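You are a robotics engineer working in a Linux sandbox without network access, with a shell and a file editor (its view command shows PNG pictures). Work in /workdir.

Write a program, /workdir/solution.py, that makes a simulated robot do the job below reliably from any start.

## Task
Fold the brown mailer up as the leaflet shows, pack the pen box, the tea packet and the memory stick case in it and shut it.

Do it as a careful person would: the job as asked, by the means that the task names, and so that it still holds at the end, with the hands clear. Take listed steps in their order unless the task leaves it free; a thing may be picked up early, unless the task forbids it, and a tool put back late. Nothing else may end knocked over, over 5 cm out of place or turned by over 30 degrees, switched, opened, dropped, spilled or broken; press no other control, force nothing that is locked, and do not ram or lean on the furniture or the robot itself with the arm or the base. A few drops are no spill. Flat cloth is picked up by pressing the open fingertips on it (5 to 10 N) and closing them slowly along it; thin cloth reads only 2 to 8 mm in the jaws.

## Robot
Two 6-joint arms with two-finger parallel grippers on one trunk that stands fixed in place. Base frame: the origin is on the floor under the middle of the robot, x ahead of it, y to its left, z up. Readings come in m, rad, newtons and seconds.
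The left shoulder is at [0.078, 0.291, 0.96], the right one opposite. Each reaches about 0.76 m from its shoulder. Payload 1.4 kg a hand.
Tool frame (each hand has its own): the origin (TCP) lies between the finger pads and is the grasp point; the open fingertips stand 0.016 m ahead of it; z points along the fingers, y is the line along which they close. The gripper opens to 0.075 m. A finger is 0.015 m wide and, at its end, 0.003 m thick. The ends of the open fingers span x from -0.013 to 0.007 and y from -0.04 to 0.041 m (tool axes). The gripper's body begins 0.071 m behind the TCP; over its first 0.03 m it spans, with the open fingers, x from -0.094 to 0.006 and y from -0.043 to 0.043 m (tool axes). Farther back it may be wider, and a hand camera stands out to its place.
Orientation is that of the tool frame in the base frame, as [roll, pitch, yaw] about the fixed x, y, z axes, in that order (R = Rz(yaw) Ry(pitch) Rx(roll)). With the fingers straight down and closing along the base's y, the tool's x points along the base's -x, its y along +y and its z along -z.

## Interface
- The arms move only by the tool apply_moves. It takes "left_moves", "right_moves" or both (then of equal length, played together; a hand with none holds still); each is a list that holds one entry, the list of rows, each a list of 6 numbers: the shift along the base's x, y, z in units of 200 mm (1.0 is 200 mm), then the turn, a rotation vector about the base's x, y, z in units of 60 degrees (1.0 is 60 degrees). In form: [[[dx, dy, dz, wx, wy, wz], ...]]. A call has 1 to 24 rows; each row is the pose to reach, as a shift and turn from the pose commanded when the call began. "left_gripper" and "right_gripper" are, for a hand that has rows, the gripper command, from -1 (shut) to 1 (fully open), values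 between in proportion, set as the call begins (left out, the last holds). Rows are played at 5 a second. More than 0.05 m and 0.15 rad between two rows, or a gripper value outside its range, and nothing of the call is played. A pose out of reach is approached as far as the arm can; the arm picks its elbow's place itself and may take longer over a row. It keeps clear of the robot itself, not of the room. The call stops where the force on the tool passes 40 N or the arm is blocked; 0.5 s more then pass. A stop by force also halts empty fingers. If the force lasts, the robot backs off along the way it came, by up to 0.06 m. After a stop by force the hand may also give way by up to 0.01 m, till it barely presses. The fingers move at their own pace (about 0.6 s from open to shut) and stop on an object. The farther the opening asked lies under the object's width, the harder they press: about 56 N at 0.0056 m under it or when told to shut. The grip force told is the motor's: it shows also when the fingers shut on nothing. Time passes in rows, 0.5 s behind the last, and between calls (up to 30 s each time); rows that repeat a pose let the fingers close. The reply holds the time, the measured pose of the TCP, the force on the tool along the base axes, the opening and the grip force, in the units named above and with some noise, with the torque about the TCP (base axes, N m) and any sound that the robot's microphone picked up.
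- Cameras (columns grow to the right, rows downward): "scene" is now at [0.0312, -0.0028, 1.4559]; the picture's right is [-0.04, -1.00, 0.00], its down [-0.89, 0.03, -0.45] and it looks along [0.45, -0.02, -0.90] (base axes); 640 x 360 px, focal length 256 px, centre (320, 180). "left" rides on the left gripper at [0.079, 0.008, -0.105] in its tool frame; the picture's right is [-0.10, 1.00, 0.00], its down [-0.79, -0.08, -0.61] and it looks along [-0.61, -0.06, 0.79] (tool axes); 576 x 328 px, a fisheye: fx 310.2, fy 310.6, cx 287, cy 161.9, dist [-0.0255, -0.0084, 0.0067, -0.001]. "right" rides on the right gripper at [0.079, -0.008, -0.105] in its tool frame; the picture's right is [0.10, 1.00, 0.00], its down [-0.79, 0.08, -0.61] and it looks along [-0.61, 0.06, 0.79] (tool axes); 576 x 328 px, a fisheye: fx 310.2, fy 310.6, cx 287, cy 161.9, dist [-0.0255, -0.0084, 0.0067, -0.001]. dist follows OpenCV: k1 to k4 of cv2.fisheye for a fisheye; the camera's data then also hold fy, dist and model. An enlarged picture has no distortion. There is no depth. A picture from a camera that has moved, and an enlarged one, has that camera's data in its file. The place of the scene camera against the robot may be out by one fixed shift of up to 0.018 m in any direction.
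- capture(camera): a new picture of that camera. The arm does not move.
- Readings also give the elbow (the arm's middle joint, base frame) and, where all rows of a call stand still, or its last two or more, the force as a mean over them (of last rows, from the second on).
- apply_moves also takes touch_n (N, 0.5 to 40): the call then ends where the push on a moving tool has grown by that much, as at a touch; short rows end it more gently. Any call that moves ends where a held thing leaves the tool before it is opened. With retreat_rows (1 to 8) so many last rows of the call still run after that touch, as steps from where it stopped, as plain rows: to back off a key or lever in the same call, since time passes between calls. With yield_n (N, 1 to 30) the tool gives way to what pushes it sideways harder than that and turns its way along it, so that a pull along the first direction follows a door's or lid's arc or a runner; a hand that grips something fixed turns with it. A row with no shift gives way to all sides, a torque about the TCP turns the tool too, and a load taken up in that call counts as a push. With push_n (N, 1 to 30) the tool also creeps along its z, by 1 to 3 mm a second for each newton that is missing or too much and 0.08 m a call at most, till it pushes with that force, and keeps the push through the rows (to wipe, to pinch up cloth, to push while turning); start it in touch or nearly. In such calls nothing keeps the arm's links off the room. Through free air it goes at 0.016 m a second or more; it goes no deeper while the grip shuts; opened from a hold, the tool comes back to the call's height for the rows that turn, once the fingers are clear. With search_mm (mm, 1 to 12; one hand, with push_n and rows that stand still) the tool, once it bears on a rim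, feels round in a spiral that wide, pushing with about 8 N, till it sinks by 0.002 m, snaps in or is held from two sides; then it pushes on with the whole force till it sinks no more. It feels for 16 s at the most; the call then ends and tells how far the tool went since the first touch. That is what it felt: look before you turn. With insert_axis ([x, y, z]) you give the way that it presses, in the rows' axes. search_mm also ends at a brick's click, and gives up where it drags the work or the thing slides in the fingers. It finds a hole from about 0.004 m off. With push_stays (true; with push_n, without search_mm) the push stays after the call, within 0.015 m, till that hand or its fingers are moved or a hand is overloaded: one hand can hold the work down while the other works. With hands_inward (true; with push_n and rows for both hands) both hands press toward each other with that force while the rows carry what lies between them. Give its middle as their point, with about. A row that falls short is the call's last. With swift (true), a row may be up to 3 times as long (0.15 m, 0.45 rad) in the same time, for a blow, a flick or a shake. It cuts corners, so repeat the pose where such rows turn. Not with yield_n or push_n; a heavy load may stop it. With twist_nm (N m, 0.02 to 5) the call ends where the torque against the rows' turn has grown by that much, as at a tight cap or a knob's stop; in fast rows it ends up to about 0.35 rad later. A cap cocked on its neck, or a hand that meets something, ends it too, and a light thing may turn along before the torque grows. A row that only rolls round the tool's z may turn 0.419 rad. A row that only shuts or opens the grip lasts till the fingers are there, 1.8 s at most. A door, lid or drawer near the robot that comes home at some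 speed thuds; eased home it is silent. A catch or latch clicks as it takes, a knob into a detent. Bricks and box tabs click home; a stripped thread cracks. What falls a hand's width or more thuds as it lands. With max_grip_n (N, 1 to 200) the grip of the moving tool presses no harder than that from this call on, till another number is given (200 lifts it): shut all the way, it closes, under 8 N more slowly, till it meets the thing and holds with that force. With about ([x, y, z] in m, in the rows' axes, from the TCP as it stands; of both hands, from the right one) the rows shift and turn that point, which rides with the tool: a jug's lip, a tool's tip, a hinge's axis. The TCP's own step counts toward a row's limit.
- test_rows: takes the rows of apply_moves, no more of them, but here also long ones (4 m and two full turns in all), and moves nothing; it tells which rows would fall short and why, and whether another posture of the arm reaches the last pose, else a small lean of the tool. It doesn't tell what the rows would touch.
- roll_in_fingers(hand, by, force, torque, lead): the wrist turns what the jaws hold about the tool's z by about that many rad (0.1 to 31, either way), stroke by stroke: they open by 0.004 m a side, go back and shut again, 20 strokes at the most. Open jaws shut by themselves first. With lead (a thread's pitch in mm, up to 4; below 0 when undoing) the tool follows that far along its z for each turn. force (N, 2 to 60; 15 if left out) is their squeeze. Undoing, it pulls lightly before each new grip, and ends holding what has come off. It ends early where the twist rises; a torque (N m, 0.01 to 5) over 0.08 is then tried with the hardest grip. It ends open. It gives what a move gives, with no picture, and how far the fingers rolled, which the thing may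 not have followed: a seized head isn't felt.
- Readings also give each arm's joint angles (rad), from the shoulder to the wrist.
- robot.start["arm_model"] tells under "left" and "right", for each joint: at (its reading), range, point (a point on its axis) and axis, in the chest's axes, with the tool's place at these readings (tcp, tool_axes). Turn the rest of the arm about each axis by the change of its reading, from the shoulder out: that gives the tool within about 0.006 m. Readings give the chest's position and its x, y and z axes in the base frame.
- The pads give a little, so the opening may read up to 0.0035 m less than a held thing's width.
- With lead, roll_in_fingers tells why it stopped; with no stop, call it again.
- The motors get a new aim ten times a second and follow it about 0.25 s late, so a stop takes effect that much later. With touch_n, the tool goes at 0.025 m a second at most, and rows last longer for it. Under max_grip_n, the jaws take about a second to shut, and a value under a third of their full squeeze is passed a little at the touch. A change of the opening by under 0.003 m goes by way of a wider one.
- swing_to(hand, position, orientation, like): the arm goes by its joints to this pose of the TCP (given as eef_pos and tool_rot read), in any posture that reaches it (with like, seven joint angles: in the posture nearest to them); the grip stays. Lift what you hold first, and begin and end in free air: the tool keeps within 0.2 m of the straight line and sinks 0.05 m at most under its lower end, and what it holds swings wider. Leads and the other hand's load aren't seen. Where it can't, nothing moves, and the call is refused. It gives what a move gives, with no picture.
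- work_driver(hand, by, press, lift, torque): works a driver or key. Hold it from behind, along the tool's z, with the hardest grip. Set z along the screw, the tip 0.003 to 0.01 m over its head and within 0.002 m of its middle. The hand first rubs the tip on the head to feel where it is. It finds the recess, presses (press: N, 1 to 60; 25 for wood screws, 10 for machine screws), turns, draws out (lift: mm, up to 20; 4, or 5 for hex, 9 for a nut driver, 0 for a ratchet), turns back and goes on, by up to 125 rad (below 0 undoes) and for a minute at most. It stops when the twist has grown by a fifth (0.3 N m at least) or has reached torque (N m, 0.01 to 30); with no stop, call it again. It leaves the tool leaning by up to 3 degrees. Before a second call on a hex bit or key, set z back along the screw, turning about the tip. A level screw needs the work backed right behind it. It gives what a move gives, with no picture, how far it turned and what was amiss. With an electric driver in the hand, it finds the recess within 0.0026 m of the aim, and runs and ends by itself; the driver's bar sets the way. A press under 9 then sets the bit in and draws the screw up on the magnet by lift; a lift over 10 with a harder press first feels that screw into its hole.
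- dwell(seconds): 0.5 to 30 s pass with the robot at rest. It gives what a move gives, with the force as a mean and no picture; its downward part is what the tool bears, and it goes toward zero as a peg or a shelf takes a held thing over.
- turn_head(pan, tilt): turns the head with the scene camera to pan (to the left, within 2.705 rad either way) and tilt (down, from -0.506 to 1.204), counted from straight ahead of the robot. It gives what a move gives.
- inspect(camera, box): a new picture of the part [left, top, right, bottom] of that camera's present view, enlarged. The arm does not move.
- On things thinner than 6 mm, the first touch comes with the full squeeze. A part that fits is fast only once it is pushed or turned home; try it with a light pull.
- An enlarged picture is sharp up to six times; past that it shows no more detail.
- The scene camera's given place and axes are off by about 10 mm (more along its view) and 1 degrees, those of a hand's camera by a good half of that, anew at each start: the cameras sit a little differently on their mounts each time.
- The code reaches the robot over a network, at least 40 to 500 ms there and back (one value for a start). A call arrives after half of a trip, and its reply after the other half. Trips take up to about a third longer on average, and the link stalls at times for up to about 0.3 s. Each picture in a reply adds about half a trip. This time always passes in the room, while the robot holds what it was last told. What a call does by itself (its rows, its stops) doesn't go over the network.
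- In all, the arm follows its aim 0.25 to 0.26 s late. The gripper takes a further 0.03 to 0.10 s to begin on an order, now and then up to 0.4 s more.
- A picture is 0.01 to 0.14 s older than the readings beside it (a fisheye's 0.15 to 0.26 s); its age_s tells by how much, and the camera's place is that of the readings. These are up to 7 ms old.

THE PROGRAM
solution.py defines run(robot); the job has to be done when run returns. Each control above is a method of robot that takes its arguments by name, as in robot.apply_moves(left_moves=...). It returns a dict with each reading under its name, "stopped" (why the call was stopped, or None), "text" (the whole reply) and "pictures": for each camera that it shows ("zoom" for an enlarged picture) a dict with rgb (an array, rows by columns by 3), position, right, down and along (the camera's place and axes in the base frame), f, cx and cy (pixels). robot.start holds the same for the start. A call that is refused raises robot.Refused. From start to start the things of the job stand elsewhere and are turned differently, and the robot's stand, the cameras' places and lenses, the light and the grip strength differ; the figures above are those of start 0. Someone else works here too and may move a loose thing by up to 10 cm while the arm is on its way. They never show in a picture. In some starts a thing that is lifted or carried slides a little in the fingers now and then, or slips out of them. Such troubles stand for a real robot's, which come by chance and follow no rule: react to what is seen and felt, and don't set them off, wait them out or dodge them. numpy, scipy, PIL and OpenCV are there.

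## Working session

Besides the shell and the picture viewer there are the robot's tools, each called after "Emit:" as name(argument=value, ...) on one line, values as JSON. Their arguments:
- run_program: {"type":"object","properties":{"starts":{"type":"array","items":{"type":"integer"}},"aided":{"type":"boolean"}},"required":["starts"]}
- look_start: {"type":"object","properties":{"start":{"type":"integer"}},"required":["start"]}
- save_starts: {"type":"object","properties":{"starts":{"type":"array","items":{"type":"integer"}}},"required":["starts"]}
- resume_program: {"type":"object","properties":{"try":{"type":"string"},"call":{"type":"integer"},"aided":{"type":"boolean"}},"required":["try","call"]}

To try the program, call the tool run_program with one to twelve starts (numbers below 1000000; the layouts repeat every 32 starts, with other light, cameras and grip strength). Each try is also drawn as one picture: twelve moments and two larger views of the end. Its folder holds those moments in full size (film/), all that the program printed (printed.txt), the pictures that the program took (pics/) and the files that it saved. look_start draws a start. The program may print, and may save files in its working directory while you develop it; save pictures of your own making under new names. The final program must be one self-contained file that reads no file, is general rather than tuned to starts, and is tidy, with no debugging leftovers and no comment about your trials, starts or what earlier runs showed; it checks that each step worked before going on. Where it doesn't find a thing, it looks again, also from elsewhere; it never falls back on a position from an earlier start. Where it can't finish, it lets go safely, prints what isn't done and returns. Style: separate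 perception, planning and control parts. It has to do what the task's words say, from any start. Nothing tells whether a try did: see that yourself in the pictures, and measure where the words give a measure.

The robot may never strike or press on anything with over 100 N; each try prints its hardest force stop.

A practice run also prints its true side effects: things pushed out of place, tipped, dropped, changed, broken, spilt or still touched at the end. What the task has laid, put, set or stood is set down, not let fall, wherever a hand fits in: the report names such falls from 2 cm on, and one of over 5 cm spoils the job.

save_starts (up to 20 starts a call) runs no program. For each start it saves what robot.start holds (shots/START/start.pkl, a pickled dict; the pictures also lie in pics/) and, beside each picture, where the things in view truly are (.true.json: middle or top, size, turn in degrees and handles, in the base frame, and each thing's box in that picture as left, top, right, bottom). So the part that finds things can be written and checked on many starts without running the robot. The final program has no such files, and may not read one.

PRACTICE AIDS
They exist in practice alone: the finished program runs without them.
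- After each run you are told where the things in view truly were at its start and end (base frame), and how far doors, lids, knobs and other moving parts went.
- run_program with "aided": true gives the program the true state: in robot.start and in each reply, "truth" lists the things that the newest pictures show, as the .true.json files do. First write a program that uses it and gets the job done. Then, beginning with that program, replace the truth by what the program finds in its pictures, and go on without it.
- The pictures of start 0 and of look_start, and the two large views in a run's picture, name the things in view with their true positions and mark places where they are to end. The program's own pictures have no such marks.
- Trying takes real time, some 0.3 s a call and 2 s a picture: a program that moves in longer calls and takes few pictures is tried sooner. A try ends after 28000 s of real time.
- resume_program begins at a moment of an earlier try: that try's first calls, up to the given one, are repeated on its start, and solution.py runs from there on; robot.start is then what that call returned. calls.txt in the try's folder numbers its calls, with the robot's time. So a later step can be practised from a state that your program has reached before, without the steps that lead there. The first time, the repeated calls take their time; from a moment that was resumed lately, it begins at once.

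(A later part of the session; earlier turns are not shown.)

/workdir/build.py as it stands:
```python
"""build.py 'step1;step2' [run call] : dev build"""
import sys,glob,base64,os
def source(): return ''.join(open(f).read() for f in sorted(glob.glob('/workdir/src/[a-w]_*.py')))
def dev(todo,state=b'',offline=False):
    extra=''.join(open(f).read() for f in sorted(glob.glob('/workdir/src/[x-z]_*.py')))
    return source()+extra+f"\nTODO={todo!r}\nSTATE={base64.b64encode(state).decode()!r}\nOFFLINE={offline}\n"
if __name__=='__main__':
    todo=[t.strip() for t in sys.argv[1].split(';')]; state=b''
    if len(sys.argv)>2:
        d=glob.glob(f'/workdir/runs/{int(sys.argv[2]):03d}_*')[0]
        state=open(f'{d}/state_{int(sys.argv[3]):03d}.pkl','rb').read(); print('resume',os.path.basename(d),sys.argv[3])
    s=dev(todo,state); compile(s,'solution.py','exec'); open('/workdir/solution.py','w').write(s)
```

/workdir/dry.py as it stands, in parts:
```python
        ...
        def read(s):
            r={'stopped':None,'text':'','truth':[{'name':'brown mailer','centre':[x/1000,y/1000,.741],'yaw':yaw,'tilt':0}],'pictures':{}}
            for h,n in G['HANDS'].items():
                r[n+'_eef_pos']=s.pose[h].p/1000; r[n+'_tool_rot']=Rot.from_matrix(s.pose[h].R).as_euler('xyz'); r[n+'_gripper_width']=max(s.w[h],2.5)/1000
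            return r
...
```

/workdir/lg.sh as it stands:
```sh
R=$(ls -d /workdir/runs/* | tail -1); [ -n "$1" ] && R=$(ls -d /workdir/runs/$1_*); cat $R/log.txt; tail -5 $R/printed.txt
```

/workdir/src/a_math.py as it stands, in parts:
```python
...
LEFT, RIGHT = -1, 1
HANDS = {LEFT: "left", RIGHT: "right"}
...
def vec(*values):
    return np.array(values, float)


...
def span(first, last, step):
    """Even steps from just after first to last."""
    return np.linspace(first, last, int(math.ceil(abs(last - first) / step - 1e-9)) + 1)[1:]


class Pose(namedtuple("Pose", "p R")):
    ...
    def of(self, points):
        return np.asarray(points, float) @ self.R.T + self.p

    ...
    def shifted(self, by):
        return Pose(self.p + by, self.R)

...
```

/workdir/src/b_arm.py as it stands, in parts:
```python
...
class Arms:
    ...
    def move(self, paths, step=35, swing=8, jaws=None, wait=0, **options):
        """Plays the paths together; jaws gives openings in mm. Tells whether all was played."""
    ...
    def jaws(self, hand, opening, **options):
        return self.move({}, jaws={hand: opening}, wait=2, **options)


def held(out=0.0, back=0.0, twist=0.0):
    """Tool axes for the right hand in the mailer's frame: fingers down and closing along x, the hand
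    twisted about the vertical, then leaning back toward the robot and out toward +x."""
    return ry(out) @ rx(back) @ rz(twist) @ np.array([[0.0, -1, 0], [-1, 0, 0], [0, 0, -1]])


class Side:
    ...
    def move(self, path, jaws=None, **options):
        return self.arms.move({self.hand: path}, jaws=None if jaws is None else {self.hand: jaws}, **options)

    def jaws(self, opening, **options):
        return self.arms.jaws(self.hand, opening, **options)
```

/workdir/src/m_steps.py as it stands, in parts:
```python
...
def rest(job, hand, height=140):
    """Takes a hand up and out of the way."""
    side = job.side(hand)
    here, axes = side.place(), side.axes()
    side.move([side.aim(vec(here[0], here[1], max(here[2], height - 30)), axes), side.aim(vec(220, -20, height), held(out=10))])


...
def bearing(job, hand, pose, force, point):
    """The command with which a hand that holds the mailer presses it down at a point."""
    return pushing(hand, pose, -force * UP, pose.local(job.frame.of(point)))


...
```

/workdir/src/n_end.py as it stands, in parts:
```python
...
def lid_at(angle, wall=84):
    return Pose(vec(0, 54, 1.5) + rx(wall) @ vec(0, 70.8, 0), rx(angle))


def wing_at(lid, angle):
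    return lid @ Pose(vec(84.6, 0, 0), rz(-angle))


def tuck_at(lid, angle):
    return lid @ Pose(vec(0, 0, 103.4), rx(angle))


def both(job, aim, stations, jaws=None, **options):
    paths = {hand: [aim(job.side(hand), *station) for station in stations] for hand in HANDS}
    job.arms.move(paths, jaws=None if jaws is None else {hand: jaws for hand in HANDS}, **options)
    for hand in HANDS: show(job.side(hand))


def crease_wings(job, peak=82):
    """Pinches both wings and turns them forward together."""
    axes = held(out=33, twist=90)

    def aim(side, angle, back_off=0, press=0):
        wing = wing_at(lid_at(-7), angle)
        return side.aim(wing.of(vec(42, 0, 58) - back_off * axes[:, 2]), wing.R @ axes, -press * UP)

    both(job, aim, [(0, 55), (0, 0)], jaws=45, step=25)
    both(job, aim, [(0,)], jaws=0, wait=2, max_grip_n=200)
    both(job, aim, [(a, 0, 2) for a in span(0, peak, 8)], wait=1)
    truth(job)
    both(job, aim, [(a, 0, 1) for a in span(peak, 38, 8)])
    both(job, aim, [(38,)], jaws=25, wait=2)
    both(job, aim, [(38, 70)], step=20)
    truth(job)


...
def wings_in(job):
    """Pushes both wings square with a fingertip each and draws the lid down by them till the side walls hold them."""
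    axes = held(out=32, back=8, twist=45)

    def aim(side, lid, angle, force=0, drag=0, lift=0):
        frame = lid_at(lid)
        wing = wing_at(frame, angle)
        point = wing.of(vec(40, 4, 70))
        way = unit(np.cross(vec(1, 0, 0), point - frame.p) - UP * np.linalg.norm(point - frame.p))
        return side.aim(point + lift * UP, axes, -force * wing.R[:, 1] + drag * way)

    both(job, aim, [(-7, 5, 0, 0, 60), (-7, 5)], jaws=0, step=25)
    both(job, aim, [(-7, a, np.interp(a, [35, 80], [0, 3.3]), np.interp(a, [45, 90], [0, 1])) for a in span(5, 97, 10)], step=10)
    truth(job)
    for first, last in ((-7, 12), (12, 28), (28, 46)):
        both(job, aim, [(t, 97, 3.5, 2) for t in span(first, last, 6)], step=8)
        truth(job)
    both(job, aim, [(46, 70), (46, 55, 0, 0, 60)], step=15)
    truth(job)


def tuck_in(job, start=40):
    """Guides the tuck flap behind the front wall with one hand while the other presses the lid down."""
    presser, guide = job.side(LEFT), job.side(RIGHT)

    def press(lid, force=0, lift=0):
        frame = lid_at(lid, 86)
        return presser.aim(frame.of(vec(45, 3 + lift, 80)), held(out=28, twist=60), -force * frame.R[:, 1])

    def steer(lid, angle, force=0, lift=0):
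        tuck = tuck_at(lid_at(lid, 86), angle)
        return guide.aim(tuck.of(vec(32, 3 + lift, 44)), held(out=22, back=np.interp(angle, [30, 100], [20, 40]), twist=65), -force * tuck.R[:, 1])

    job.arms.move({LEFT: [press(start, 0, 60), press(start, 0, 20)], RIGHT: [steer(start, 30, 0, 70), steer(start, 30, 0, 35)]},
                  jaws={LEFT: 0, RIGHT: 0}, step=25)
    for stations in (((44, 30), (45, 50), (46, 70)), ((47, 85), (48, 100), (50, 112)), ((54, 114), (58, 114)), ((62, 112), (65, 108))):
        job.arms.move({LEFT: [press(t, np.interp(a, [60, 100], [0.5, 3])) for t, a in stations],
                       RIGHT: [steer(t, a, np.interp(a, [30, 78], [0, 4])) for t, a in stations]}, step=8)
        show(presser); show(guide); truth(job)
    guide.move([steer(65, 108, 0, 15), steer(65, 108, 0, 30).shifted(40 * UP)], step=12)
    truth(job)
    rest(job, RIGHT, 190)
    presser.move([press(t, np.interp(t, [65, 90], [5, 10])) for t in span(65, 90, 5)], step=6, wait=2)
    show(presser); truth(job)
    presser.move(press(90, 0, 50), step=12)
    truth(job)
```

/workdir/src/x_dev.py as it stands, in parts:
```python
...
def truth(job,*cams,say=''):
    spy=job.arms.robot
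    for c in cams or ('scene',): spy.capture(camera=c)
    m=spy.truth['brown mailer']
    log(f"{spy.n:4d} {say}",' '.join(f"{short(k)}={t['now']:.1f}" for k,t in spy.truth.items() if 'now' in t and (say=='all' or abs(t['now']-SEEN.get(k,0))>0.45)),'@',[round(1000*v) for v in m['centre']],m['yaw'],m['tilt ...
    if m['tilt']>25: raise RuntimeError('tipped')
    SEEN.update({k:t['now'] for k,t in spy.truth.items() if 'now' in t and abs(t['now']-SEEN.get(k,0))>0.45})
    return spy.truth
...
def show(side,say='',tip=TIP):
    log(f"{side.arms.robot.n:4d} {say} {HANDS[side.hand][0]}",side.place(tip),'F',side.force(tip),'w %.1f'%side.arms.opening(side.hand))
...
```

Emit:
resume_program(try="045_start9", call=287, aided=true)

```text
start 9: the program ran to its end; ended at 540 s after 66 calls; force stops 0; side effects: mailer left dust is still touched; picture: runs/047_start9/film.png
truly, at the start (base frame, m): brown mailer middle [0.386, 0.118, 0.741], turned -95.0 degrees; pen box middle [0.492, -0.293, 0.748], turned -81.0 degrees; brown mailer inside top [0.39, 0.118, 0.743], turned -95.0 degrees; tea packet middle [0.329, -0.28, 0.748], turned 95.0 degrees; memory stick case middle [0.601, -0.323, 0.748], turned 50.0 degrees; brown mailer right front ear middle [0.288, 0.01, 0.741], turned to -0.0 degrees (shut 90.0, open 0.0); brown mailer front wall middle [0.297, 0.126, 0.741], turned to 0.0 degrees (shut 90.0, open 0.0); brown mailer right inner wall middle [0.368, -0.089, 0.741], turned to 0.0 degrees (shut 90.0, open 0.0); brown mailer right outer wall middle [0.375, -0.013, 0.741], turned to -0.0 degrees (shut 90.0, open 0.0); brown mailer right wall top middle [0.372, -0.051, 0.741], turned to 0.0 degrees (shut 90.0, open 0.0); brown mailer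 right back ear middle [0.464, -0.005, 0.741], turned to 0.0 degrees (shut 90.0, open 0.0); brown mailer left front ear middle [0.308, 0.242, 0.741], turned to -0.0 degrees (shut 90.0, open 0.0); brown mailer back wall middle [0.475, 0.111, 0.741], turned to -0.0 degrees (shut 90.0, open 0.0); brown mailer left outer wall middle [0.397, 0.249, 0.741], turned to -0.0 degrees (shut 90.0, open 0.0); brown mailer left wall top middle [0.4, 0.288, 0.741], turned to 0.0 degrees (shut 90.0, open 0.0); brown mailer left back ear middle [0.483, 0.227, 0.741], turned to 0.0 degrees (shut 90.0, open 0.0)
truly, at the end (base frame, m): brown mailer middle [0.357, 0.036, 0.741], turned -96.0 degrees; pen box middle [0.355, 0.031, 0.751], turned 86.0 degrees; brown mailer inside top [0.361, 0.036, 0.743], turned -96.0 degrees; tea packet middle [0.354, 0.035, 0.767], turned 84.0 degrees; memory stick case middle [0.353, 0.035, 0.783], turned 84.0 degrees; brown mailer left lid wing middle [0.413, 0.128, 0.867], turned to 63.3 degrees (shut 90.0, open 0.0); brown mailer right lid wing middle [0.397, -0.069, 0.866], turned to 51.0 degrees (shut 90.0, open 0.0); brown mailer right wall top middle [0.348, -0.056, 0.813], turned to 82.1 degrees (shut 90.0, open 0.0); brown mailer left wall top middle [0.366, 0.129, 0.813], turned to 75.8 degrees (shut 90.0, open 0.0); brown mailer left inner wall middle [0.366, 0.125, 0.779], turned to 103.5 degrees (shut 90.0, open 0.0); brown mailer left outer wall middle [0.367, 0.132, 0.777], turned to 89.8 degrees (shut 90.0, open 0.0); brown mailer left back ear middle [0.401, 0.125, 0.778], turned to 89.6 degrees (shut 90.0, open 0.0); brown mailer tuck flap middle [0.414, 0.031, 0.941], turned to 46.3 degrees (shut 90.0, open 0.0); brown mailer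 right inner wall middle [0.348, -0.052, 0.779], turned to 97.3 degrees (shut 90.0, open 0.0); brown mailer right outer wall middle [0.348, -0.059, 0.777], turned to 89.7 degrees (shut 90.0, open 0.0); brown mailer right back ear middle [0.382, -0.059, 0.778], turned to 89.9 degrees (shut 90.0, open 0.0)
truly, parts that move: brown mailer right front ear turns from 90 (shut) to 0 (open) degrees: -0 at the start, -0 to -0 on the way, -0 at the end; brown mailer front wall turns from 90 (shut) to 0 (open) degrees: 0 at the start, 0 to 91.1 on the way, 90.2 at the end; brown mailer right inner wall turns from 90 (shut) to 0 (open) degrees: 0 at the start, 0 to 97.3 on the way, 97.3 at the end; brown mailer right outer wall turns from 90 (shut) to 0 (open) degrees: -0 at the start, -0 to 89.7 on the way, 89.7 at the end; brown mailer right wall top turns from 90 (shut) to 0 (open) degrees: 0 at the start, 0 to 82.1 on the way, 82.1 at the end; brown mailer right back ear turns from 90 (shut) to 0 (open) degrees: 0 at the start, 0 to 89.9 on the way, 89.9 at the end; brown mailer left front ear turns from 90 (shut) to 0 (open) degrees: -0 at the start, -0 to -0 on the way, -0 at the end; brown mailer back wall turns from 90 (shut) to 0 (open) degrees: -0 at the start, -0 to 82.6 on the way, 82.5 at the end
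```

```bash
cd /workdir && sh lg.sh
```

```text
== pack_all(job)
pack 0.26666666666666666
 290 taken r [328.8 116.    3.9] F [ 0.1 -0.  -0.2] w 42.5
 293 put r [ 0.2 -3.8 10.4] F [-0.4  0.6 -3.6] w 42.4
 297  Rfe=89.5 FW=90.5 Riw=97.3 Row=89.7 Rwt=82.1 Rbe=89.9 Lfe=89.8 BW=82.6 Low=89.7 Lwt=78.9 Lbe=89.5 Liw=100.4 Rw=1.1 lid=-1.4 @ [389, 42, 741] -95.0 
pen box [ 7.4 -4.4 11. ] 0.0
pack 0.26666666666666666
 300 taken r [326.  -30.9   2.8] F [-0.  -0.2  0.6] w 51.4
 302 put r [ 0.9 -4.5 25.5] F [-0.3  0.6 -3.3] w 51.2
 306  lid=-0.9 @ [385, 41, 741] -96.0 
tea packet [ 2.6 -5.8 27. ] -2.0
pack 0.18141905521907517
 309 taken r [339.6 252.4   5. ] F [-0.   0.   0.1] w 39.8
 311 put r [ 1.6 -4.7 42.7] F [-1.   0.7 -3.6] w 39.7
 315   @ [385, 41, 741] -96.0 
memory stick case [ 2.8 -7.7 43. ] -2.0
   state 316
== upd(job)
 317   @ [385, 41, 741] -96.0 
   state 317
== crease_wings(job)
 318  l [129.6  69.5 130.2] F [-0.7 -0.  -0.4] w 45.0
 318  r [127.8  69.7 131.6] F [-0.4 -0.  -0.8] w 44.7
 319  l [129.   66.  127.1] F [-0.3  0.3  0.5] w 2.3
 319  r [127.5  69.4 130.9] F [-0.2 -0.1 -0.5] w 2.0
 320  l [ 87.7  25.4 134.6] F [ 0.8  0.5 -2.2] w 2.3
 320  r [ 91.8  27.2 137.5] F [-0.5  0.2 -3.2] w 2.0
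 321  Rw=84.1 lid=2.5 Lw=78.1 @ [384, 41, 745] -96.0 2
 322  l [117.4  37.9 131.7] F [ 0.   0.7 -1.3] w 2.3
 322  r [118.9  43.9 134.8] F [-0.7 -0.  -1.9] w 2.0
 323  l [118.7  42.1 132.9] F [-0.2  0.2 -0.4] w 25.1
 323  r [119.3  42.3 130.8] F [-0.2 -0.2  0.5] w 25.3
 324  l [147.2  24.8 190.1] F [ 0.3 -0.2  1.3] w 25.1
 324  r [148.2  26.2 189.1] F [ 0.6 -0.7  1.9] w 25.3
 325  Rw=41.5 lid=0.5 Lw=34.9 @ [382, 40, 741] -95.0 
   state 325
== upd(job)
 326   @ [382, 40, 741] -95.0 
   state 326
== crease_tuck(job)
 328 pinched l [ 88.9 -16.1  51.7] F [ 0.5  0.6 -1.9] w 8.8
 331  r [ 41.7  68.4 218.6] F [-0.2  0.2 -0.6] w 2.0
 332  r [ 40.1  35.8 193.4] F [ 0.9 -1.2  0.1] w 2.0
 333  Low=90.3 Lwt=76.9 Lbe=90.0 Liw=103.3 Lw=31.3 tuck flap=76.0 @ [379, 41, 741] -98.0 
 340  Low=89.8 Lwt=75.8 lid=1.2 tuck flap=32.3 @ [379, 40, 741] -98.0 
   state 340
== upd(job)
 341   @ [379, 40, 741] -98.0 
   state 341
== wings_in(job)
 342  l [124.   71.  145.3] F [-0.3  0.3 -1.2] w 0.0
 342  r [123.8  70.5 144.8] F [-0.4  0.2 -1.1] w 0.0
 343  l [ 90.   29.5 143.1] F [-4.4  0.1 -0.6] w 0.0
 343  r [ 89.8  27.2 145.1] F [-4.8  0.5 -2. ] w 0.0
 344  Rw=90.1 Lw=78.3 tuck flap=33.6 @ [374, 38, 742] -99.0 
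 345  l [ 88.9  17.  134.1] F [-4.6 -1.2 -2.3] w 0.0
 345  r [ 89.1  10.2 134.2] F [-5.6 -0.1 -3.8] w 0.0
 346  lid=5.2 Lw=83.2 @ [374, 38, 741] -98.0 
 347  l [ 89.5   2.6 119.2] F [-5.2 -0.6 -3.5] w 0.0
 347  r [ 89.4  -5.4 116.3] F [-5.7  0.2 -3.9] w 0.0
 348  Rw=89.4 lid=9.4 Lw=85.9 @ [374, 38, 741] -98.0 
 349  l [ 89.6  -6.3 100.4] F [-6.2  0.3 -6. ] w 0.0
 349  r [ 89.3 -13.8  95.7] F [-6.7  0.6 -5.6] w 0.0
 350  Rw=91.3 lid=13.9 Lw=90.0 @ [374, 38, 741] -98.0 
 351  l [111.4 -10.  154.9] F [ 0.2 -0.3  1.7] w 0.0
 351  r [111.  -11.6 154.8] F [ 0.9 -0.2  1.7] w 0.0
 352  Rw=51.0 Lw=63.3 tuck flap=46.3 @ [357, 36, 741] -96.0 
   state 352
== upd(job)
 353   @ [357, 36, 741] -96.0 
   state 353
```

```bash
cd /workdir && python3 - <<'E'
s=open('src/n_end.py').read()
s=s.replace("axes = held(out=32, back=8, twist=45)","axes = held(out=40, back=10)")
s=s.replace("span(5, 97, 10)","span(5, 101, 10)").replace("(t, 97, 3.5, 2)","(t, 101, 4, 2.5)").replace("[35, 80], [0, 3.3]","[35, 80], [0, 4]")
s=s.replace("point = wing.of(vec(40, 4, 70))","point = wing.of(vec(36, 4, 68))")
open('src/n_end.py','w').write(s)
E
python3 dry.py 'setup(job);wings_in(job)' 380,40,-98; python3 build.py 'wings_in(job);upd(job)' 47 341
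```

```text
POSE (380.0, 40.0, -98.0)
resume 047_start9 341
```

Emit:
resume_program(try="047_start9", call=341, aided=true)

```text
start 9: the program ran to its end; ended at 541 s after 12 calls; force stops 0; side effects: none; picture: runs/048_start9/film.png
truly, at the start (base frame, m): brown mailer middle [0.386, 0.118, 0.741], turned -95.0 degrees; pen box middle [0.492, -0.293, 0.748], turned -81.0 degrees; brown mailer inside top [0.39, 0.118, 0.743], turned -95.0 degrees; tea packet middle [0.329, -0.28, 0.748], turned 95.0 degrees; memory stick case middle [0.601, -0.323, 0.748], turned 50.0 degrees; brown mailer right front ear middle [0.288, 0.01, 0.741], turned to -0.0 degrees (shut 90.0, open 0.0); brown mailer front wall middle [0.297, 0.126, 0.741], turned to 0.0 degrees (shut 90.0, open 0.0); brown mailer right inner wall middle [0.368, -0.089, 0.741], turned to 0.0 degrees (shut 90.0, open 0.0); brown mailer right outer wall middle [0.375, -0.013, 0.741], turned to -0.0 degrees (shut 90.0, open 0.0); brown mailer right wall top middle [0.372, -0.051, 0.741], turned to 0.0 degrees (shut 90.0, open 0.0); brown mailer right back ear middle [0.464, -0.005, 0.741], turned to 0.0 degrees (shut 90.0, open 0.0); brown mailer left front ear middle [0.308, 0.242, 0.741], turned to -0.0 degrees (shut 90.0, open 0.0); brown mailer back wall middle [0.475, 0.111, 0.741], turned to -0.0 degrees (shut 90.0, open 0.0); brown mailer left outer wall middle [0.397, 0.249, 0.741], turned to -0.0 degrees (shut 90.0, open 0.0); brown mailer left wall top middle [0.4, 0.288, 0.741], turned to 0.0 degrees (shut 90.0, open 0.0); brown mailer left back ear middle [0.483, 0.227, 0.741], turned to 0.0 degrees (shut 90.0, open 0.0)
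truly, at the end (base frame, m): brown mailer middle [0.29, 0.054, 0.741], turned -95.0 degrees; pen box middle [0.289, 0.048, 0.751], turned 87.0 degrees; brown mailer inside top [0.294, 0.054, 0.743], turned -95.0 degrees; tea packet middle [0.287, 0.052, 0.767], turned 85.0 degrees; memory stick case middle [0.288, 0.052, 0.783], turned 85.0 degrees; brown mailer left lid wing middle [0.351, 0.155, 0.865], turned to 38.3 degrees (shut 90.0, open 0.0); brown mailer right lid wing middle [0.333, -0.054, 0.865], turned to 41.1 degrees (shut 90.0, open 0.0); brown mailer lid middle [0.359, 0.049, 0.864], turned to 1.4 degrees (shut 90.0, open 0.0); brown mailer tuck flap middle [0.35, 0.049, 0.945], turned to 32.3 degrees (shut 90.0, open 0.0); brown mailer right wall top middle [0.283, -0.038, 0.813], turned to 82.1 degrees (shut 90.0, open 0.0); brown mailer left wall top middle [0.298, 0.146, 0.813], turned to 75.8 degrees (shut 90.0, open 0.0); brown mailer left back ear middle [0.332, 0.144, 0.778], turned to 89.6 degrees (shut 90.0, open 0.0); brown mailer right back ear middle [0.317, -0.041, 0.778], turned to 89.9 degrees (shut 90.0, open 0.0); brown mailer right outer wall middle [0.283, -0.042, 0.777], turned to 89.7 degrees (shut 90.0, open 0.0); brown mailer left inner wall middle [0.298, 0.143, 0.779], turned to 103.5 degrees (shut 90.0, open 0.0); brown mailer right inner wall middle [0.283, -0.034, 0.779], turned to 97.3 degrees (shut 90.0, open 0.0)
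truly, parts that move: brown mailer right front ear turns from 90 (shut) to 0 (open) degrees: -0 at the start, -0 to -0 on the way, -0 at the end; brown mailer front wall turns from 90 (shut) to 0 (open) degrees: 0 at the start, 0 to 91.1 on the way, 90.2 at the end; brown mailer right inner wall turns from 90 (shut) to 0 (open) degrees: 0 at the start, 0 to 97.3 on the way, 97.3 at the end; brown mailer right outer wall turns from 90 (shut) to 0 (open) degrees: -0 at the start, -0 to 89.7 on the way, 89.7 at the end; brown mailer right wall top turns from 90 (shut) to 0 (open) degrees: 0 at the start, 0 to 82.1 on the way, 82.1 at the end; brown mailer right back ear turns from 90 (shut) to 0 (open) degrees: 0 at the start, 0 to 89.9 on the way, 89.9 at the end; brown mailer left front ear turns from 90 (shut) to 0 (open) degrees: -0 at the start, -0 to -0 on the way, -0 at the end; brown mailer back wall turns from 90 (shut) to 0 (open) degrees: -0 at the start, -0 to 82.6 on the way, 82.6 at the end
```

```bash
cd /workdir && sh lg.sh
```

```text
== wings_in(job)
 342  l [121.1  70.1 141.7] F [-0.5  0.4 -0.7] w 0.0
 342  r [119.3  71.  142.4] F [-0.2  0.2 -0.7] w 0.2
 343  l [ 77.2  34.8 141.7] F [-2.  -0.5  0.6] w 0.0
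 343  r [ 78.6  32.  144. ] F [-2.5  0.2 -0.2] w 0.2
 344  Rfe=89.5 FW=90.2 Riw=97.3 Row=89.7 Rwt=82.1 Rbe=89.9 Lfe=89.8 BW=82.5 Low=89.8 Lwt=75.8 Lbe=89.6 Liw=103.5 Rw=41.4 lid=1.8 Lw=38.4 tuck flap=32.3 @ [333, 51, 741] -97.0 
 345  l [ 73.1   7.6 126. ] F [ 0.1 -0.6  0.9] w 0.0
 345  r [ 74.3  10.9 131. ] F [-0.  -0.5  0.2] w 0.2
 346  lid=3.2 @ [310, 51, 741] -96.0 
 347  l [ 73.7  -6.6 111.8] F [-0.3 -0.3  0.5] w 0.0
 347  r [ 73.8  -1.4 118.2] F [-0.5 -0.4 -0.4] w 0.2
 348   @ [298, 53, 741] -95.0 
 349  l [ 73.9 -14.1  95. ] F [-1.1 -0.1 -1. ] w 0.0
 349  r [73.2 -8.1 99.6] F [-0.8 -0.5 -1. ] w 0.2
 350  lid=2.2 @ [291, 54, 741] -94.0 
 351  l [107.1  -7.8 157.4] F [0.8 0.  1. ] w 0.0
 351  r [108.7  -7.9 155.4] F [ 1.5 -0.4  1.9] w 0.2
 352  lid=1.4 @ [290, 54, 741] -95.0 
   state 352
== upd(job)
 353   @ [290, 54, 741] -95.0 
   state 353
```

```bash
cd /workdir && python3 - <<'E'
s=open('src/n_end.py').read()
a=s.index("def crease_wings"); b=s.index("def tuck_in")
s=s[:a]+'''def wings_in(job, lean=27, lid_end=40):
    """Pinches both wings, turns them square and swings the lid down by them till the side walls hold them."""
    axes = held(out=lean, twist=90)

    def aim(side, lid, angle, press=0, back_off=0):
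        frame = lid_at(lid)
        wing = wing_at(frame, angle)
        pose = side.aim(wing.of(vec(46, 0, 58) - back_off * axes[:, 2]), wing.R @ axes)
        return bearing(job, side.hand, pose, press, (frame.p + vec(60, -25, 0)) * side.mirror)

    both(job, aim, [(-5, 0, 0, 55), (-5, 0)], jaws=45, step=25)
    both(job, aim, [(-5, 0)], jaws=0, wait=2, max_grip_n=200)
    both(job, aim, [(-5, a, 3) for a in span(0, 102, 8)], wait=1)
    truth(job)
    for first, last in ((-5, 12), (12, 26), (26, lid_end)):
        both(job, aim, [(t, np.interp(t, [26, 40], [102, 92]), 5) for t in span(first, last, 6)], step=10)
        truth(job)
    both(job, aim, [(lid_end, 92)], jaws=14, wait=2)
    truth(job)
    both(job, aim, [(lid_end, 92, 0, 45)], step=15)
    truth(job)


def crease_tuck(job, lid=30, peak=76, lean=62):
    """Holds a side wall, pinches the tuck flap and tips it forward."""
    holder, side = job.side(LEFT), job.side(RIGHT)
    axes = held(out=lean, twist=90)

    def aim(angle, back_off=0):
        tuck = tuck_at(lid_at(lid), angle)
        return side.aim(tuck.of(vec(48, 0, 40) - back_off * axes[:, 2]), tuck.R @ axes)

    side.move([aim(5, 60), aim(5)], jaws=70, step=25)
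    side.jaws(0, max_grip_n=200)
    show(side)
    side.move([aim(a) for a in span(5, peak, 8)], wait=1)
    show(side); truth(job)
    side.move([aim(a) for a in span(peak, 35, 8)])
    side.jaws(30)
    side.move(aim(35, 55), step=20)
    truth(job)


'''+s[b:]
open('src/n_end.py','w').write(s)
E
for e in 34 42; do python3 dry.py "setup(job);wings_in(job,27,$e);rest(job,LEFT,190);crease_tuck(job)" 380,40,-90 400,20,-90; done
```

```text
POSE (380.0, 40.0, -90.0)
**both:2<wings_in:12                                 margin 0.55 l4 gap 46 ('rail', 'rail') axes 125 plate 124 table 185
**both:2<wings_in:15                                 margin 0.40 l3 gap 46 ('rail', 'rail') axes 125 plate 43 table 77
**both:2<wings_in:19                                 margin 0.33 l3 gap 67 ('rail', 'rail') axes 160 plate 5 table 73
**rest:4                                             margin 0.33 l4 gap 68 ('rail', 'rail') axes 165 plate 0 table 84
**crease_tuck:9                                      margin 0.27 r3 gap 233 ('base', 'rail') axes 391 plate 11 table 90
**crease_tuck:12                                     margin -0.83 r4 gap 254 ('f-', 'rail') axes 404 plate 0 table 73
**crease_tuck:14                                     margin -0.71 r4 gap 256 ('f-', 'f-') axes 427 plate 0 table 92
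**crease_tuck:16                                     margin 0.07 r3 gap 284 ('f-', 'rail') axes 455 plate 57 table 160
POSE (400.0, 20.0, -90.0)
**both:2<wings_in:12                                 margin 0.52 l4 gap 46 ('rail', 'rail') axes 125 plate 142 table 185
**both:2<wings_in:15                                 margin 0.52 l3 gap 46 ('rail', 'rail') axes 125 plate 61 table 77
**both:2<wings_in:19                                 margin 0.43 l3 gap 67 ('rail', 'rail') axes 160 plate 23 table 73
**rest:4                                             margin 0.31 l4 gap 68 ('rail', 'rail') axes 165 plate 18 table 84
**crease_tuck:9                                      margin 0.28 r3 gap 233 ('base', 'rail') axes 391 plate 29 table 90
**crease_tuck:12                                     margin -0.82 r4 gap 254 ('f-', 'rail') axes 404 plate 0 table 72
**crease_tuck:14                                     margin -0.70 r4 gap 256 ('f-', 'f-') axes 427 plate 0 table 92
**crease_tuck:16                                     margin 0.11 r3 gap 284 ('f-', 'rail') axes 455 plate 65 table 160
POSE (380.0, 40.0, -90.0)
**both:2<wings_in:12                                 margin 0.55 l4 gap 46 ('rail', 'rail') axes 125 plate 124 table 185
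**both:2<wings_in:15                                 margin 0.27 l3 gap 46 ('rail', 'rail') axes 125 plate 25 table 32
**both:2<wings_in:17                                 margin 0.27 l3 gap 68 ('rail', 'rail') axes 162 plate 25 table 32
**both:2<wings_in:19                                 margin 0.20 l3 gap 67 ('rail', 'rail') axes 161 plate 19 table 36
**rest:4                                             margin 0.24 l3 gap 68 ('rail', 'rail') axes 163 plate 0 table 49
**crease_tuck:9                                      margin 0.20 r3 gap 246 ('base', 'base') axes 406 plate 21 table 61
**crease_tuck:12                                     margin -0.83 r4 gap 256 ('f-', 'f-') axes 409 plate 0 table 73
**crease_tuck:14                                     margin -0.71 r4 gap 256 ('f-', 'f-') axes 421 plate 0 table 111
**crease_tuck:16                                     margin 0.07 r3 gap 269 ('f-', 'rail') axes 438 plate 54 table 156
POSE (400.0, 20.0, -90.0)
**both:2<wings_in:12                                 margin 0.52 l4 gap 46 ('rail', 'rail') axes 125 plate 142 table 185
**both:2<wings_in:15                                 margin 0.39 l3 gap 46 ('rail', 'rail') axes 125 plate 37 table 32
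**both:2<wings_in:19                                 margin 0.31 l3 gap 67 ('rail', 'rail') axes 161 plate 26 table 36
**rest:4                                             margin 0.31 l4 gap 68 ('rail', 'rail') axes 163 plate 18 table 49
**crease_tuck:12                                     margin -0.82 r4 gap 256 ('f-', 'f-') axes 409 plate 0 table 72
**crease_tuck:14                                     margin -0.70 r4 gap 256 ('f-', 'f-') axes 421 plate 0 table 111
**crease_tuck:16                                     margin 0.11 r3 gap 269 ('f-', 'rail') axes 438 plate 62 table 156
```

```bash
cd /workdir && python3 - <<'E'
s=open('src/n_end.py').read()
s=s.replace("span(0, 102, 8)","span(0, 95, 8)").replace("np.interp(t, [26, 40], [102, 92])","np.interp(t, [26, 40], [95, 92])")
s=s.replace("""    both(job, aim, [(lid_end, 92, 0, 45)], step=15)
    truth(job)
""","""    both(job, aim, [(lid_end, 92, 0, 36)], step=15)
    truth(job)
    job.arms.move({hand: job.side(hand).aim(vec(170, -70, 150), held(out=10, back=35)) for hand in HANDS}, step=20)
    truth(job)
""")
open('src/n_end.py','w').write(s)
E
cat >> src/y_try.py <<'E'
def push_tuck(job,t0):
    guide=job.side(RIGHT)
    def steer(lid, angle, force=0, lift=0, along=0):
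        tuck = tuck_at(lid_at(lid, 85), angle)
        return guide.aim(tuck.of(vec(20, 3 + lift, 54)), held(out=22, back=np.interp(lid+angle, [60, 150], [-5, 35]), twist=65), -force * tuck.R[:, 1]-along*tuck.R[:,2])
    rest(job,LEFT,190)
    guide.move([guide.aim(vec(150,-30,270),held(out=22,twist=65)),steer(t0,0,0,30)],jaws=0,step=25)
    for st in (((t0,0),(t0+3,6)),((t0+5,15),),((t0+6,28),),((t0+7,40),(t0+8,55)),((t0+9,70),)):
        guide.move([steer(t,a,np.interp(a,[0,13,70],[0,3,4]),0,1.5) for t,a in st],step=8); show(guide); truth(job)
    guide.move([steer(t0+9,40,0,10),steer(t0+9,20,0,30)],step=12); truth(job)
E
python3 dry.py "setup(job);wings_in(job,27,34);push_tuck(job,28)" 385,41,-96;  python3 build.py 'wings_in(job,27,34);upd(job);push_tuck(job,job.arms.robot.truth["lid"]["now"]-6);upd(job)' 47 317
```

```text
POSE (385.0, 41.0, -96.0)
**both:2<wings_in:10                                 margin 0.10 l4 gap 173 ('base', 'base') axes 301 plate 111 table 183
**both:2<wings_in:19                                 margin 0.29 l3 gap 67 ('rail', 'rail') axes 161 plate 10 table 68
**wings_in:21                                        margin 0.30 l3 gap 137 ('rail', 'rail') axes 237 plate 0 table 113
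**rest:4<push_tuck:5                                 margin 0.27 l4 gap 999  axes 398 plate 21 table 181
**push_tuck:6                                        margin 0.09 r4 gap 181 ('base', 'rail') axes 300 plate 60 table 216
**push_tuck:8                                        margin 0.15 r4 gap 153 ('base', 'rail') axes 275 plate 103 table 205
resume 047_start9 317
```

```bash
cd /workdir && python3 - <<'E'
s=open('src/n_end.py').read()
s=s.replace("(lid_end, 92, 0, 36)","(lid_end, 92, 0, 28)").replace("vec(170, -70, 150), held(out=10, back=35))","vec(160, -35, 165), held(out=15, back=30, twist=20))")
open('src/n_end.py','w').write(s)
E
python3 dry.py "setup(job);wings_in(job,27,34);push_tuck(job,28)" 385,41,-96;  python3 build.py 'wings_in(job,27,34);upd(job);push_tuck(job,job.arms.robot.truth["lid"]["now"]-6);upd(job)' 47 317
```

```text
POSE (385.0, 41.0, -96.0)
**both:2<wings_in:10                                 margin 0.10 l4 gap 173 ('base', 'base') axes 301 plate 111 table 183
**wings_in:21                                        margin 0.33 l3 gap 103 ('rail', 'rail') axes 199 plate 7 table 97
**push_tuck:6                                        margin 0.09 r4 gap 158 ('base', 'rail') axes 278 plate 82 table 223
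**push_tuck:8                                        margin 0.15 r4 gap 153 ('base', 'rail') axes 275 plate 96 table 197
resume 047_start9 317
```

Emit:
resume_program(try="047_start9", call=317, aided=true)

```text
start 9: the program ran to its end; ended at 526 s after 32 calls; force stops 0; side effects: none; picture: runs/049_start9/film.png
truly, at the start (base frame, m): brown mailer middle [0.386, 0.118, 0.741], turned -95.0 degrees; pen box middle [0.492, -0.293, 0.748], turned -81.0 degrees; brown mailer inside top [0.39, 0.118, 0.743], turned -95.0 degrees; tea packet middle [0.329, -0.28, 0.748], turned 95.0 degrees; memory stick case middle [0.601, -0.323, 0.748], turned 50.0 degrees; brown mailer right front ear middle [0.288, 0.01, 0.741], turned to -0.0 degrees (shut 90.0, open 0.0); brown mailer front wall middle [0.297, 0.126, 0.741], turned to 0.0 degrees (shut 90.0, open 0.0); brown mailer right inner wall middle [0.368, -0.089, 0.741], turned to 0.0 degrees (shut 90.0, open 0.0); brown mailer right outer wall middle [0.375, -0.013, 0.741], turned to -0.0 degrees (shut 90.0, open 0.0); brown mailer right wall top middle [0.372, -0.051, 0.741], turned to 0.0 degrees (shut 90.0, open 0.0); brown mailer right back ear middle [0.464, -0.005, 0.741], turned to 0.0 degrees (shut 90.0, open 0.0); brown mailer left front ear middle [0.308, 0.242, 0.741], turned to -0.0 degrees (shut 90.0, open 0.0); brown mailer back wall middle [0.475, 0.111, 0.741], turned to -0.0 degrees (shut 90.0, open 0.0); brown mailer left outer wall middle [0.397, 0.249, 0.741], turned to -0.0 degrees (shut 90.0, open 0.0); brown mailer left wall top middle [0.4, 0.288, 0.741], turned to 0.0 degrees (shut 90.0, open 0.0); brown mailer left back ear middle [0.483, 0.227, 0.741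], turned to 0.0 degrees (shut 90.0, open 0.0)
truly, at the end (base frame, m): brown mailer middle [0.388, 0.036, 0.741], turned -96.0 degrees; pen box middle [0.383, 0.029, 0.751], turned 85.0 degrees; brown mailer inside top [0.392, 0.035, 0.743], turned -96.0 degrees; tea packet middle [0.382, 0.033, 0.767], turned 83.0 degrees; memory stick case middle [0.38, 0.033, 0.783], turned 83.0 degrees; brown mailer tuck flap middle [0.429, 0.031, 0.947], turned to -0.3 degrees (shut 90.0, open 0.0); brown mailer lid middle [0.442, 0.03, 0.864], turned to 16.7 degrees (shut 90.0, open 0.0); brown mailer right lid wing middle [0.411, -0.067, 0.86], turned to 54.5 degrees (shut 90.0, open 0.0); brown mailer left lid wing middle [0.432, 0.133, 0.86], turned to 50.8 degrees (shut 90.0, open 0.0); brown mailer right wall top middle [0.378, -0.057, 0.813], turned to 82.1 degrees (shut 90.0, open 0.0); brown mailer front wall middle [0.334, 0.041, 0.777], turned to 90.2 degrees (shut 90.0, open 0.0); brown mailer left wall top middle [0.397, 0.128, 0.813], turned to 78.8 degrees (shut 90.0, open 0.0); brown mailer right front ear middle [0.349, -0.054, 0.776], turned to 89.5 degrees (shut 90.0, open 0.0); brown mailer right inner wall middle [0.379, -0.053, 0.779], turned to 97.3 degrees (shut 90.0, open 0.0); brown mailer right outer wall middle [0.378, -0.06, 0.777], turned to 89.7 degrees (shut 90.0, open 0.0); brown mailer right back ear middle [0.413, -0.06, 0.778], turned to 89.9 degrees (shut 90.0, open 0.0)
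truly, parts that move: brown mailer right front ear turns from 90 (shut) to 0 (open) degrees: -0 at the start, -0 to 89.5 on the way, 89.5 at the end; brown mailer front wall turns from 90 (shut) to 0 (open) degrees: 0 at the start, 0 to 91.1 on the way, 90.2 at the end; brown mailer right inner wall turns from 90 (shut) to 0 (open) degrees: 0 at the start, 0 to 97.3 on the way, 97.3 at the end; brown mailer right outer wall turns from 90 (shut) to 0 (open) degrees: -0 at the start, -0 to 89.7 on the way, 89.7 at the end; brown mailer right wall top turns from 90 (shut) to 0 (open) degrees: 0 at the start, 0 to 82.1 on the way, 82.1 at the end; brown mailer right back ear turns from 90 (shut) to 0 (open) degrees: 0 at the start, 0 to 89.9 on the way, 89.9 at the end; brown mailer left front ear turns from 90 (shut) to 0 (open) degrees: -0 at the start, -0 to -0 on the way, -0 at the end; brown mailer back wall turns from 90 (shut) to 0 (open) degrees: -0 at the start, -0 to 82.6 on the way, 82.6 at the end
```

```bash
cd /workdir && sh lg.sh
```

```text
== wings_in(job,27,34)
 318  l [133.   68.1 133.6] F [-0.6  0.  -1.4] w 44.8
 318  r [131.8  66.8 131.7] F [-0.3  0.  -0.8] w 44.9
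 319  l [133.2  65.2 132.6] F [-0.6  0.4 -1.2] w 2.2
 319  r [132.1  66.8 131.3] F [-0.3  0.  -0.7] w 2.2
 320  l [ 77.9  21.  136.3] F [ 0.9  0.4 -4.1] w 2.3
 320  r [ 80.6  21.2 136.2] F [-0.  -0.3 -4. ] w 2.2
 321  Rfe=89.5 FW=90.2 Riw=97.3 Row=89.7 Rwt=82.1 Rbe=89.9 Lfe=89.8 BW=82.6 Low=89.7 Lwt=78.8 Lbe=89.5 Liw=100.5 Rw=95.9 lid=5.0 Lw=91.3 @ [386, 41, 744] -96.0 2
 322  l [ 76.7   5.  121. ] F [ 1.1  0.2 -5.8] w 2.3
 322  r [ 79.6   5.4 119.9] F [ 0.4 -0.9 -5.3] w 2.2
 323  lid=22.6 Lw=92.0 @ [386, 40, 744] -96.0 3
 324  l [ 74.9  -7.6 105.3] F [ 1.   2.8 -7.9] w 2.3
 324  r [ 81.3  -4.4 103.7] F [ 0.4 -1.4 -5.1] w 2.3
 325  Rw=97.0 lid=35.1 Lw=90.4 @ [387, 36, 743] -95.0 1
 326  l [ 77.2 -11.6  94.9] F [ 0.9  3.4 -8.1] w 2.3
 326  r [83.  -9.5 92.9] F [ 0.3 -0.9 -5.2] w 2.3
 327  Rw=95.2 lid=42.1 Lw=88.0 @ [387, 35, 742] -96.0 
 328  l [81.2 -9.9 96.4] F [-0.2  3.5 -2.7] w 14.3
 328  r [ 87.4 -12.1  89.8] F [-0.5  0.6  0.2] w 14.2
 329  Rw=54.5 Lw=50.8 @ [388, 36, 741] -96.0 
 330  l [ 83.  -32.1 108.8] F [ 0.  -1.3  0.9] w 14.3
 330  r [ 84.4 -34.4 104.9] F [ 0.1 -0.6  1. ] w 14.2
 331   @ [388, 36, 741] -96.0 
 333   @ [388, 36, 741] -96.0 
   state 333
== upd(job)
 334   @ [388, 36, 741] -96.0 
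   state 334
== push_tuck(job,job.arms.robot.truth["lid"]["now"]-6)
 337  r [ 24.1 -41.3 183.1] F [ 0.1 -0.1  0.7] w 0.0
 338  lid=16.7 @ [388, 36, 741] -96.0 
 339  r [ 27.2 -55.  169.2] F [-0.  -0.1  0.5] w 0.0
 340   @ [388, 36, 741] -96.0 
 341  r [ 28.3 -60.1 155.8] F [ 0.1 -0.1  0.6] w 0.0
 342   @ [388, 36, 741] -96.0 
 343  r [ 29.3 -60.  129.8] F [-0.1  0.   0.3] w 0.0
 344   @ [388, 36, 741] -96.0 
 345  r [ 27.5 -52.3 117.9] F [ 0.2 -0.3  0.7] w 0.0
 346   @ [388, 36, 741] -96.0 
 348   @ [388, 36, 741] -96.0 
   state 348
== upd(job)
 349   @ [388, 36, 741] -96.0 
   state 349
```

```bash
cd /workdir && python3 - <<'E'
s=open('src/n_end.py').read()
a=s.index("def wings_in"); b=s.index("def tuck_in")
s=s[:a]+'''def by_wing(job, side, lid, angle, press=0, back_off=0):
    """The command for a hand that has a wing between its jaws and presses the tray on the table."""
    axes = held(out=42, twist=90)
    frame = lid_at(lid)
    wing = wing_at(frame, angle)
    pose = side.aim(wing.of(vec(44, 0, 57) - back_off * axes[:, 2]), wing.R @ axes)
    return bearing(job, side.hand, pose, press, (frame.p + vec(60, -25, 0)) * side.mirror)


def take_wing(job, hand):
    side = job.side(hand)
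    side.move([by_wing(job, side, -5, 0, 0, 50), by_wing(job, side, -5, 0)], jaws=45, step=25)
    side.jaws(0, max_grip_n=200)
    show(side)


def crease_tuck(job, peak=76):
    """Pinches the tuck flap and tips it forward while the other hand holds the lid by a wing."""
    holder, side = job.side(LEFT), job.side(RIGHT)
    holder.move(by_wing(job, holder, -5, 0, 4))
    axes = held(out=48, twist=90)

    def aim(angle, back_off=0):
        tuck = tuck_at(lid_at(-5), angle)
        return side.aim(tuck.of(vec(42, 0, 42) - back_off * axes[:, 2]), tuck.R @ axes)

    side.move([aim(12, 50), aim(12)], jaws=65, step=25)
    side.jaws(0, max_grip_n=200)
    side.move([aim(a) for a in span(12, peak, 8)], wait=1)
    show(side); truth(job)
    side.move([aim(a) for a in span(peak, 33, 8)])
    side.jaws(30)
    side.move(aim(33, 55), step=20)
    truth(job)


def crease_lid(job, peak=76):
    aim = lambda *station: by_wing(job, *station)
    both(job, aim, [(t, 0, 4) for t in span(-5, peak, 7)], wait=1)
    truth(job)
    both(job, aim, [(t, 0, 4) for t in span(peak, 3, 7)])
    truth(job)


def wings_in(job, lid_end=26):
    """Turns both wings square and lets the lid down till the side walls hold them."""
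    aim = lambda *station: by_wing(job, *station)
    both(job, aim, [(3, a, 3) for a in span(0, 95, 8)], wait=1)
    truth(job)
    both(job, aim, [(t, 95, 4) for t in span(3, lid_end, 6)], step=10)
    truth(job)
    both(job, aim, [(lid_end, 91)], jaws=12, wait=2)
    truth(job)
    both(job, aim, [(lid_end, 91, 0, 28)], step=15)
    job.arms.move({hand: job.side(hand).aim(vec(165, -35, 150), held(out=20, back=30, twist=30)) for hand in HANDS}, step=20)
    truth(job)


'''+s[b:]
open('src/n_end.py','w').write(s)
E
python3 dry.py "setup(job);rest(job,LEFT,190);rest(job,RIGHT,190);take_wing(job,LEFT);crease_tuck(job);take_wing(job,RIGHT);crease_lid(job);wings_in(job);tuck_in(job,32)" 385,41,-96 400,30,-90
```

```text
POSE (385.0, 41.0, -96.0)
**take_wing:2                                        margin 0.12 l4 gap 228 ('f-', 'base') axes 366 plate 163 table 144
**both:2<crease_lid:2                                margin -0.53 r4 gap 234 ('base', 'base') axes 366 plate 0 table 63
**both:2<crease_lid:4                                margin -0.25 r4 gap 234 ('base', 'base') axes 366 plate 6 table 95
**both:2<wings_in:3                                  margin 0.68 l3 gap 62 ('rail', 'rail') axes 142 plate 61 table 136
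**both:2<wings_in:5                                  margin 0.32 l3 gap 62 ('rail', 'rail') axes 142 plate 46 table 54
**wings_in:10                                        margin 0.24 l3 gap 106 ('rail', 'rail') axes 205 plate 9 table 85
**tuck_in:18                                         margin 0.77 l4 gap 55 ('base', 'rail') axes 177 plate 14 table 92
**rest:4<tuck_in:20                                  margin 0.40 r4 gap 71 ('f-', 'rail') axes 188 plate 26 table 156
POSE (400.0, 30.0, -90.0)
**both:2<crease_lid:2                                margin -0.58 l4 gap 234 ('base', 'base') axes 366 plate 0 table 63
**both:2<crease_lid:4                                margin -0.25 l4 gap 234 ('base', 'base') axes 366 plate 22 table 95
**both:2<wings_in:3                                  margin 0.71 l3 gap 62 ('rail', 'rail') axes 142 plate 85 table 136
**both:2<wings_in:5                                  margin 0.43 l3 gap 62 ('rail', 'rail') axes 142 plate 63 table 54
```

```bash
cd /workdir && python3 - <<'E'
s=open('src/n_end.py').read()
s=s.replace("""    frame = lid_at(lid)
    wing = wing_at(frame, angle)
    pose = side.aim(wing.of(vec(44""","""    frame = lid_at(lid).shifted(vec(0, np.interp(lid, [5, 70], [0, SHIFT]), 0))
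    wing = wing_at(frame, angle)
    pose = side.aim(wing.of(vec(44""")
s=s.replace("def by_wing(","SHIFT = 80\n\n\ndef by_wing(")
s=s.replace("vec(165, -35, 150)","vec(165, -10, 150)")
open('src/n_end.py','w').write(s)
E
for sh in 60 90; do python3 dry.py "globals().update(SHIFT=$sh);setup(job);rest(job,LEFT,190);rest(job,RIGHT,190);take_wing(job,LEFT);crease_tuck(job);take_wing(job,RIGHT);crease_lid(job,72);wings_in(job,28)" 385,41,-96 385,10,-90; done
```

```text
POSE (385.0, 41.0, -96.0)
**take_wing:2                                        margin 0.12 l4 gap 228 ('f-', 'base') axes 366 plate 163 table 144
**both:2<crease_lid:2                                margin -0.14 r4 gap 234 ('base', 'base') axes 366 plate 13 table 73
**both:2<crease_lid:4                                margin 0.12 r4 gap 234 ('base', 'base') axes 366 plate 26 table 89
**both:2<wings_in:3                                  margin 0.68 l3 gap 62 ('rail', 'rail') axes 142 plate 61 table 136
**both:2<wings_in:5                                  margin 0.36 l3 gap 62 ('rail', 'rail') axes 142 plate 55 table 65
POSE (385.0, 10.0, -90.0)
**both:2<crease_lid:2                                margin -0.13 l4 gap 234 ('base', 'base') axes 366 plate 33 table 73
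**both:2<wings_in:3                                  margin 0.69 l3 gap 62 ('rail', 'rail') axes 142 plate 70 table 136
**both:2<wings_in:5                                  margin 0.48 l3 gap 62 ('rail', 'rail') axes 142 plate 64 table 65
POSE (385.0, 41.0, -96.0)
**take_wing:2                                        margin 0.12 l4 gap 228 ('f-', 'base') axes 366 plate 163 table 144
**both:2<crease_lid:2                                margin -0.04 r4 gap 234 ('base', 'base') axes 366 plate 42 table 73
**both:2<wings_in:3                                  margin 0.68 l3 gap 62 ('rail', 'rail') axes 142 plate 61 table 136
**both:2<wings_in:5                                  margin 0.39 l3 gap 62 ('rail', 'rail') axes 142 plate 59 table 65
POSE (385.0, 10.0, -90.0)
**both:2<crease_lid:2                                margin -0.01 l4 gap 234 ('base', 'base') axes 366 plate 63 table 73
**both:2<wings_in:3                                  margin 0.69 l3 gap 62 ('rail', 'rail') axes 142 plate 70 table 136
**both:2<wings_in:5                                  margin 0.51 l3 gap 62 ('rail', 'rail') axes 142 plate 67 table 65
```

```bash
cd /workdir && python3 dry.py "setup(job);take_wing(job,LEFT);crease_tuck(job);take_wing(job,RIGHT);crease_lid(job,64);wings_in(job,30)" 385,41,-96; python3 build.py 'take_wing(job,LEFT);crease_tuck(job);take_wing(job,RIGHT);crease_lid(job,64);wings_in(job,30);upd(job)' 47 317
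```

```text
POSE (385.0, 41.0, -96.0)
**take_wing:2                                        margin 0.12 l4 gap 211 ('f-', 'base') axes 366 plate 100 table 144
**both:2<wings_in:3                                  margin 0.68 l3 gap 62 ('rail', 'rail') axes 142 plate 61 table 136
**both:2<wings_in:5                                  margin 0.36 l3 gap 62 ('rail', 'rail') axes 142 plate 42 table 40
resume 047_start9 317
```

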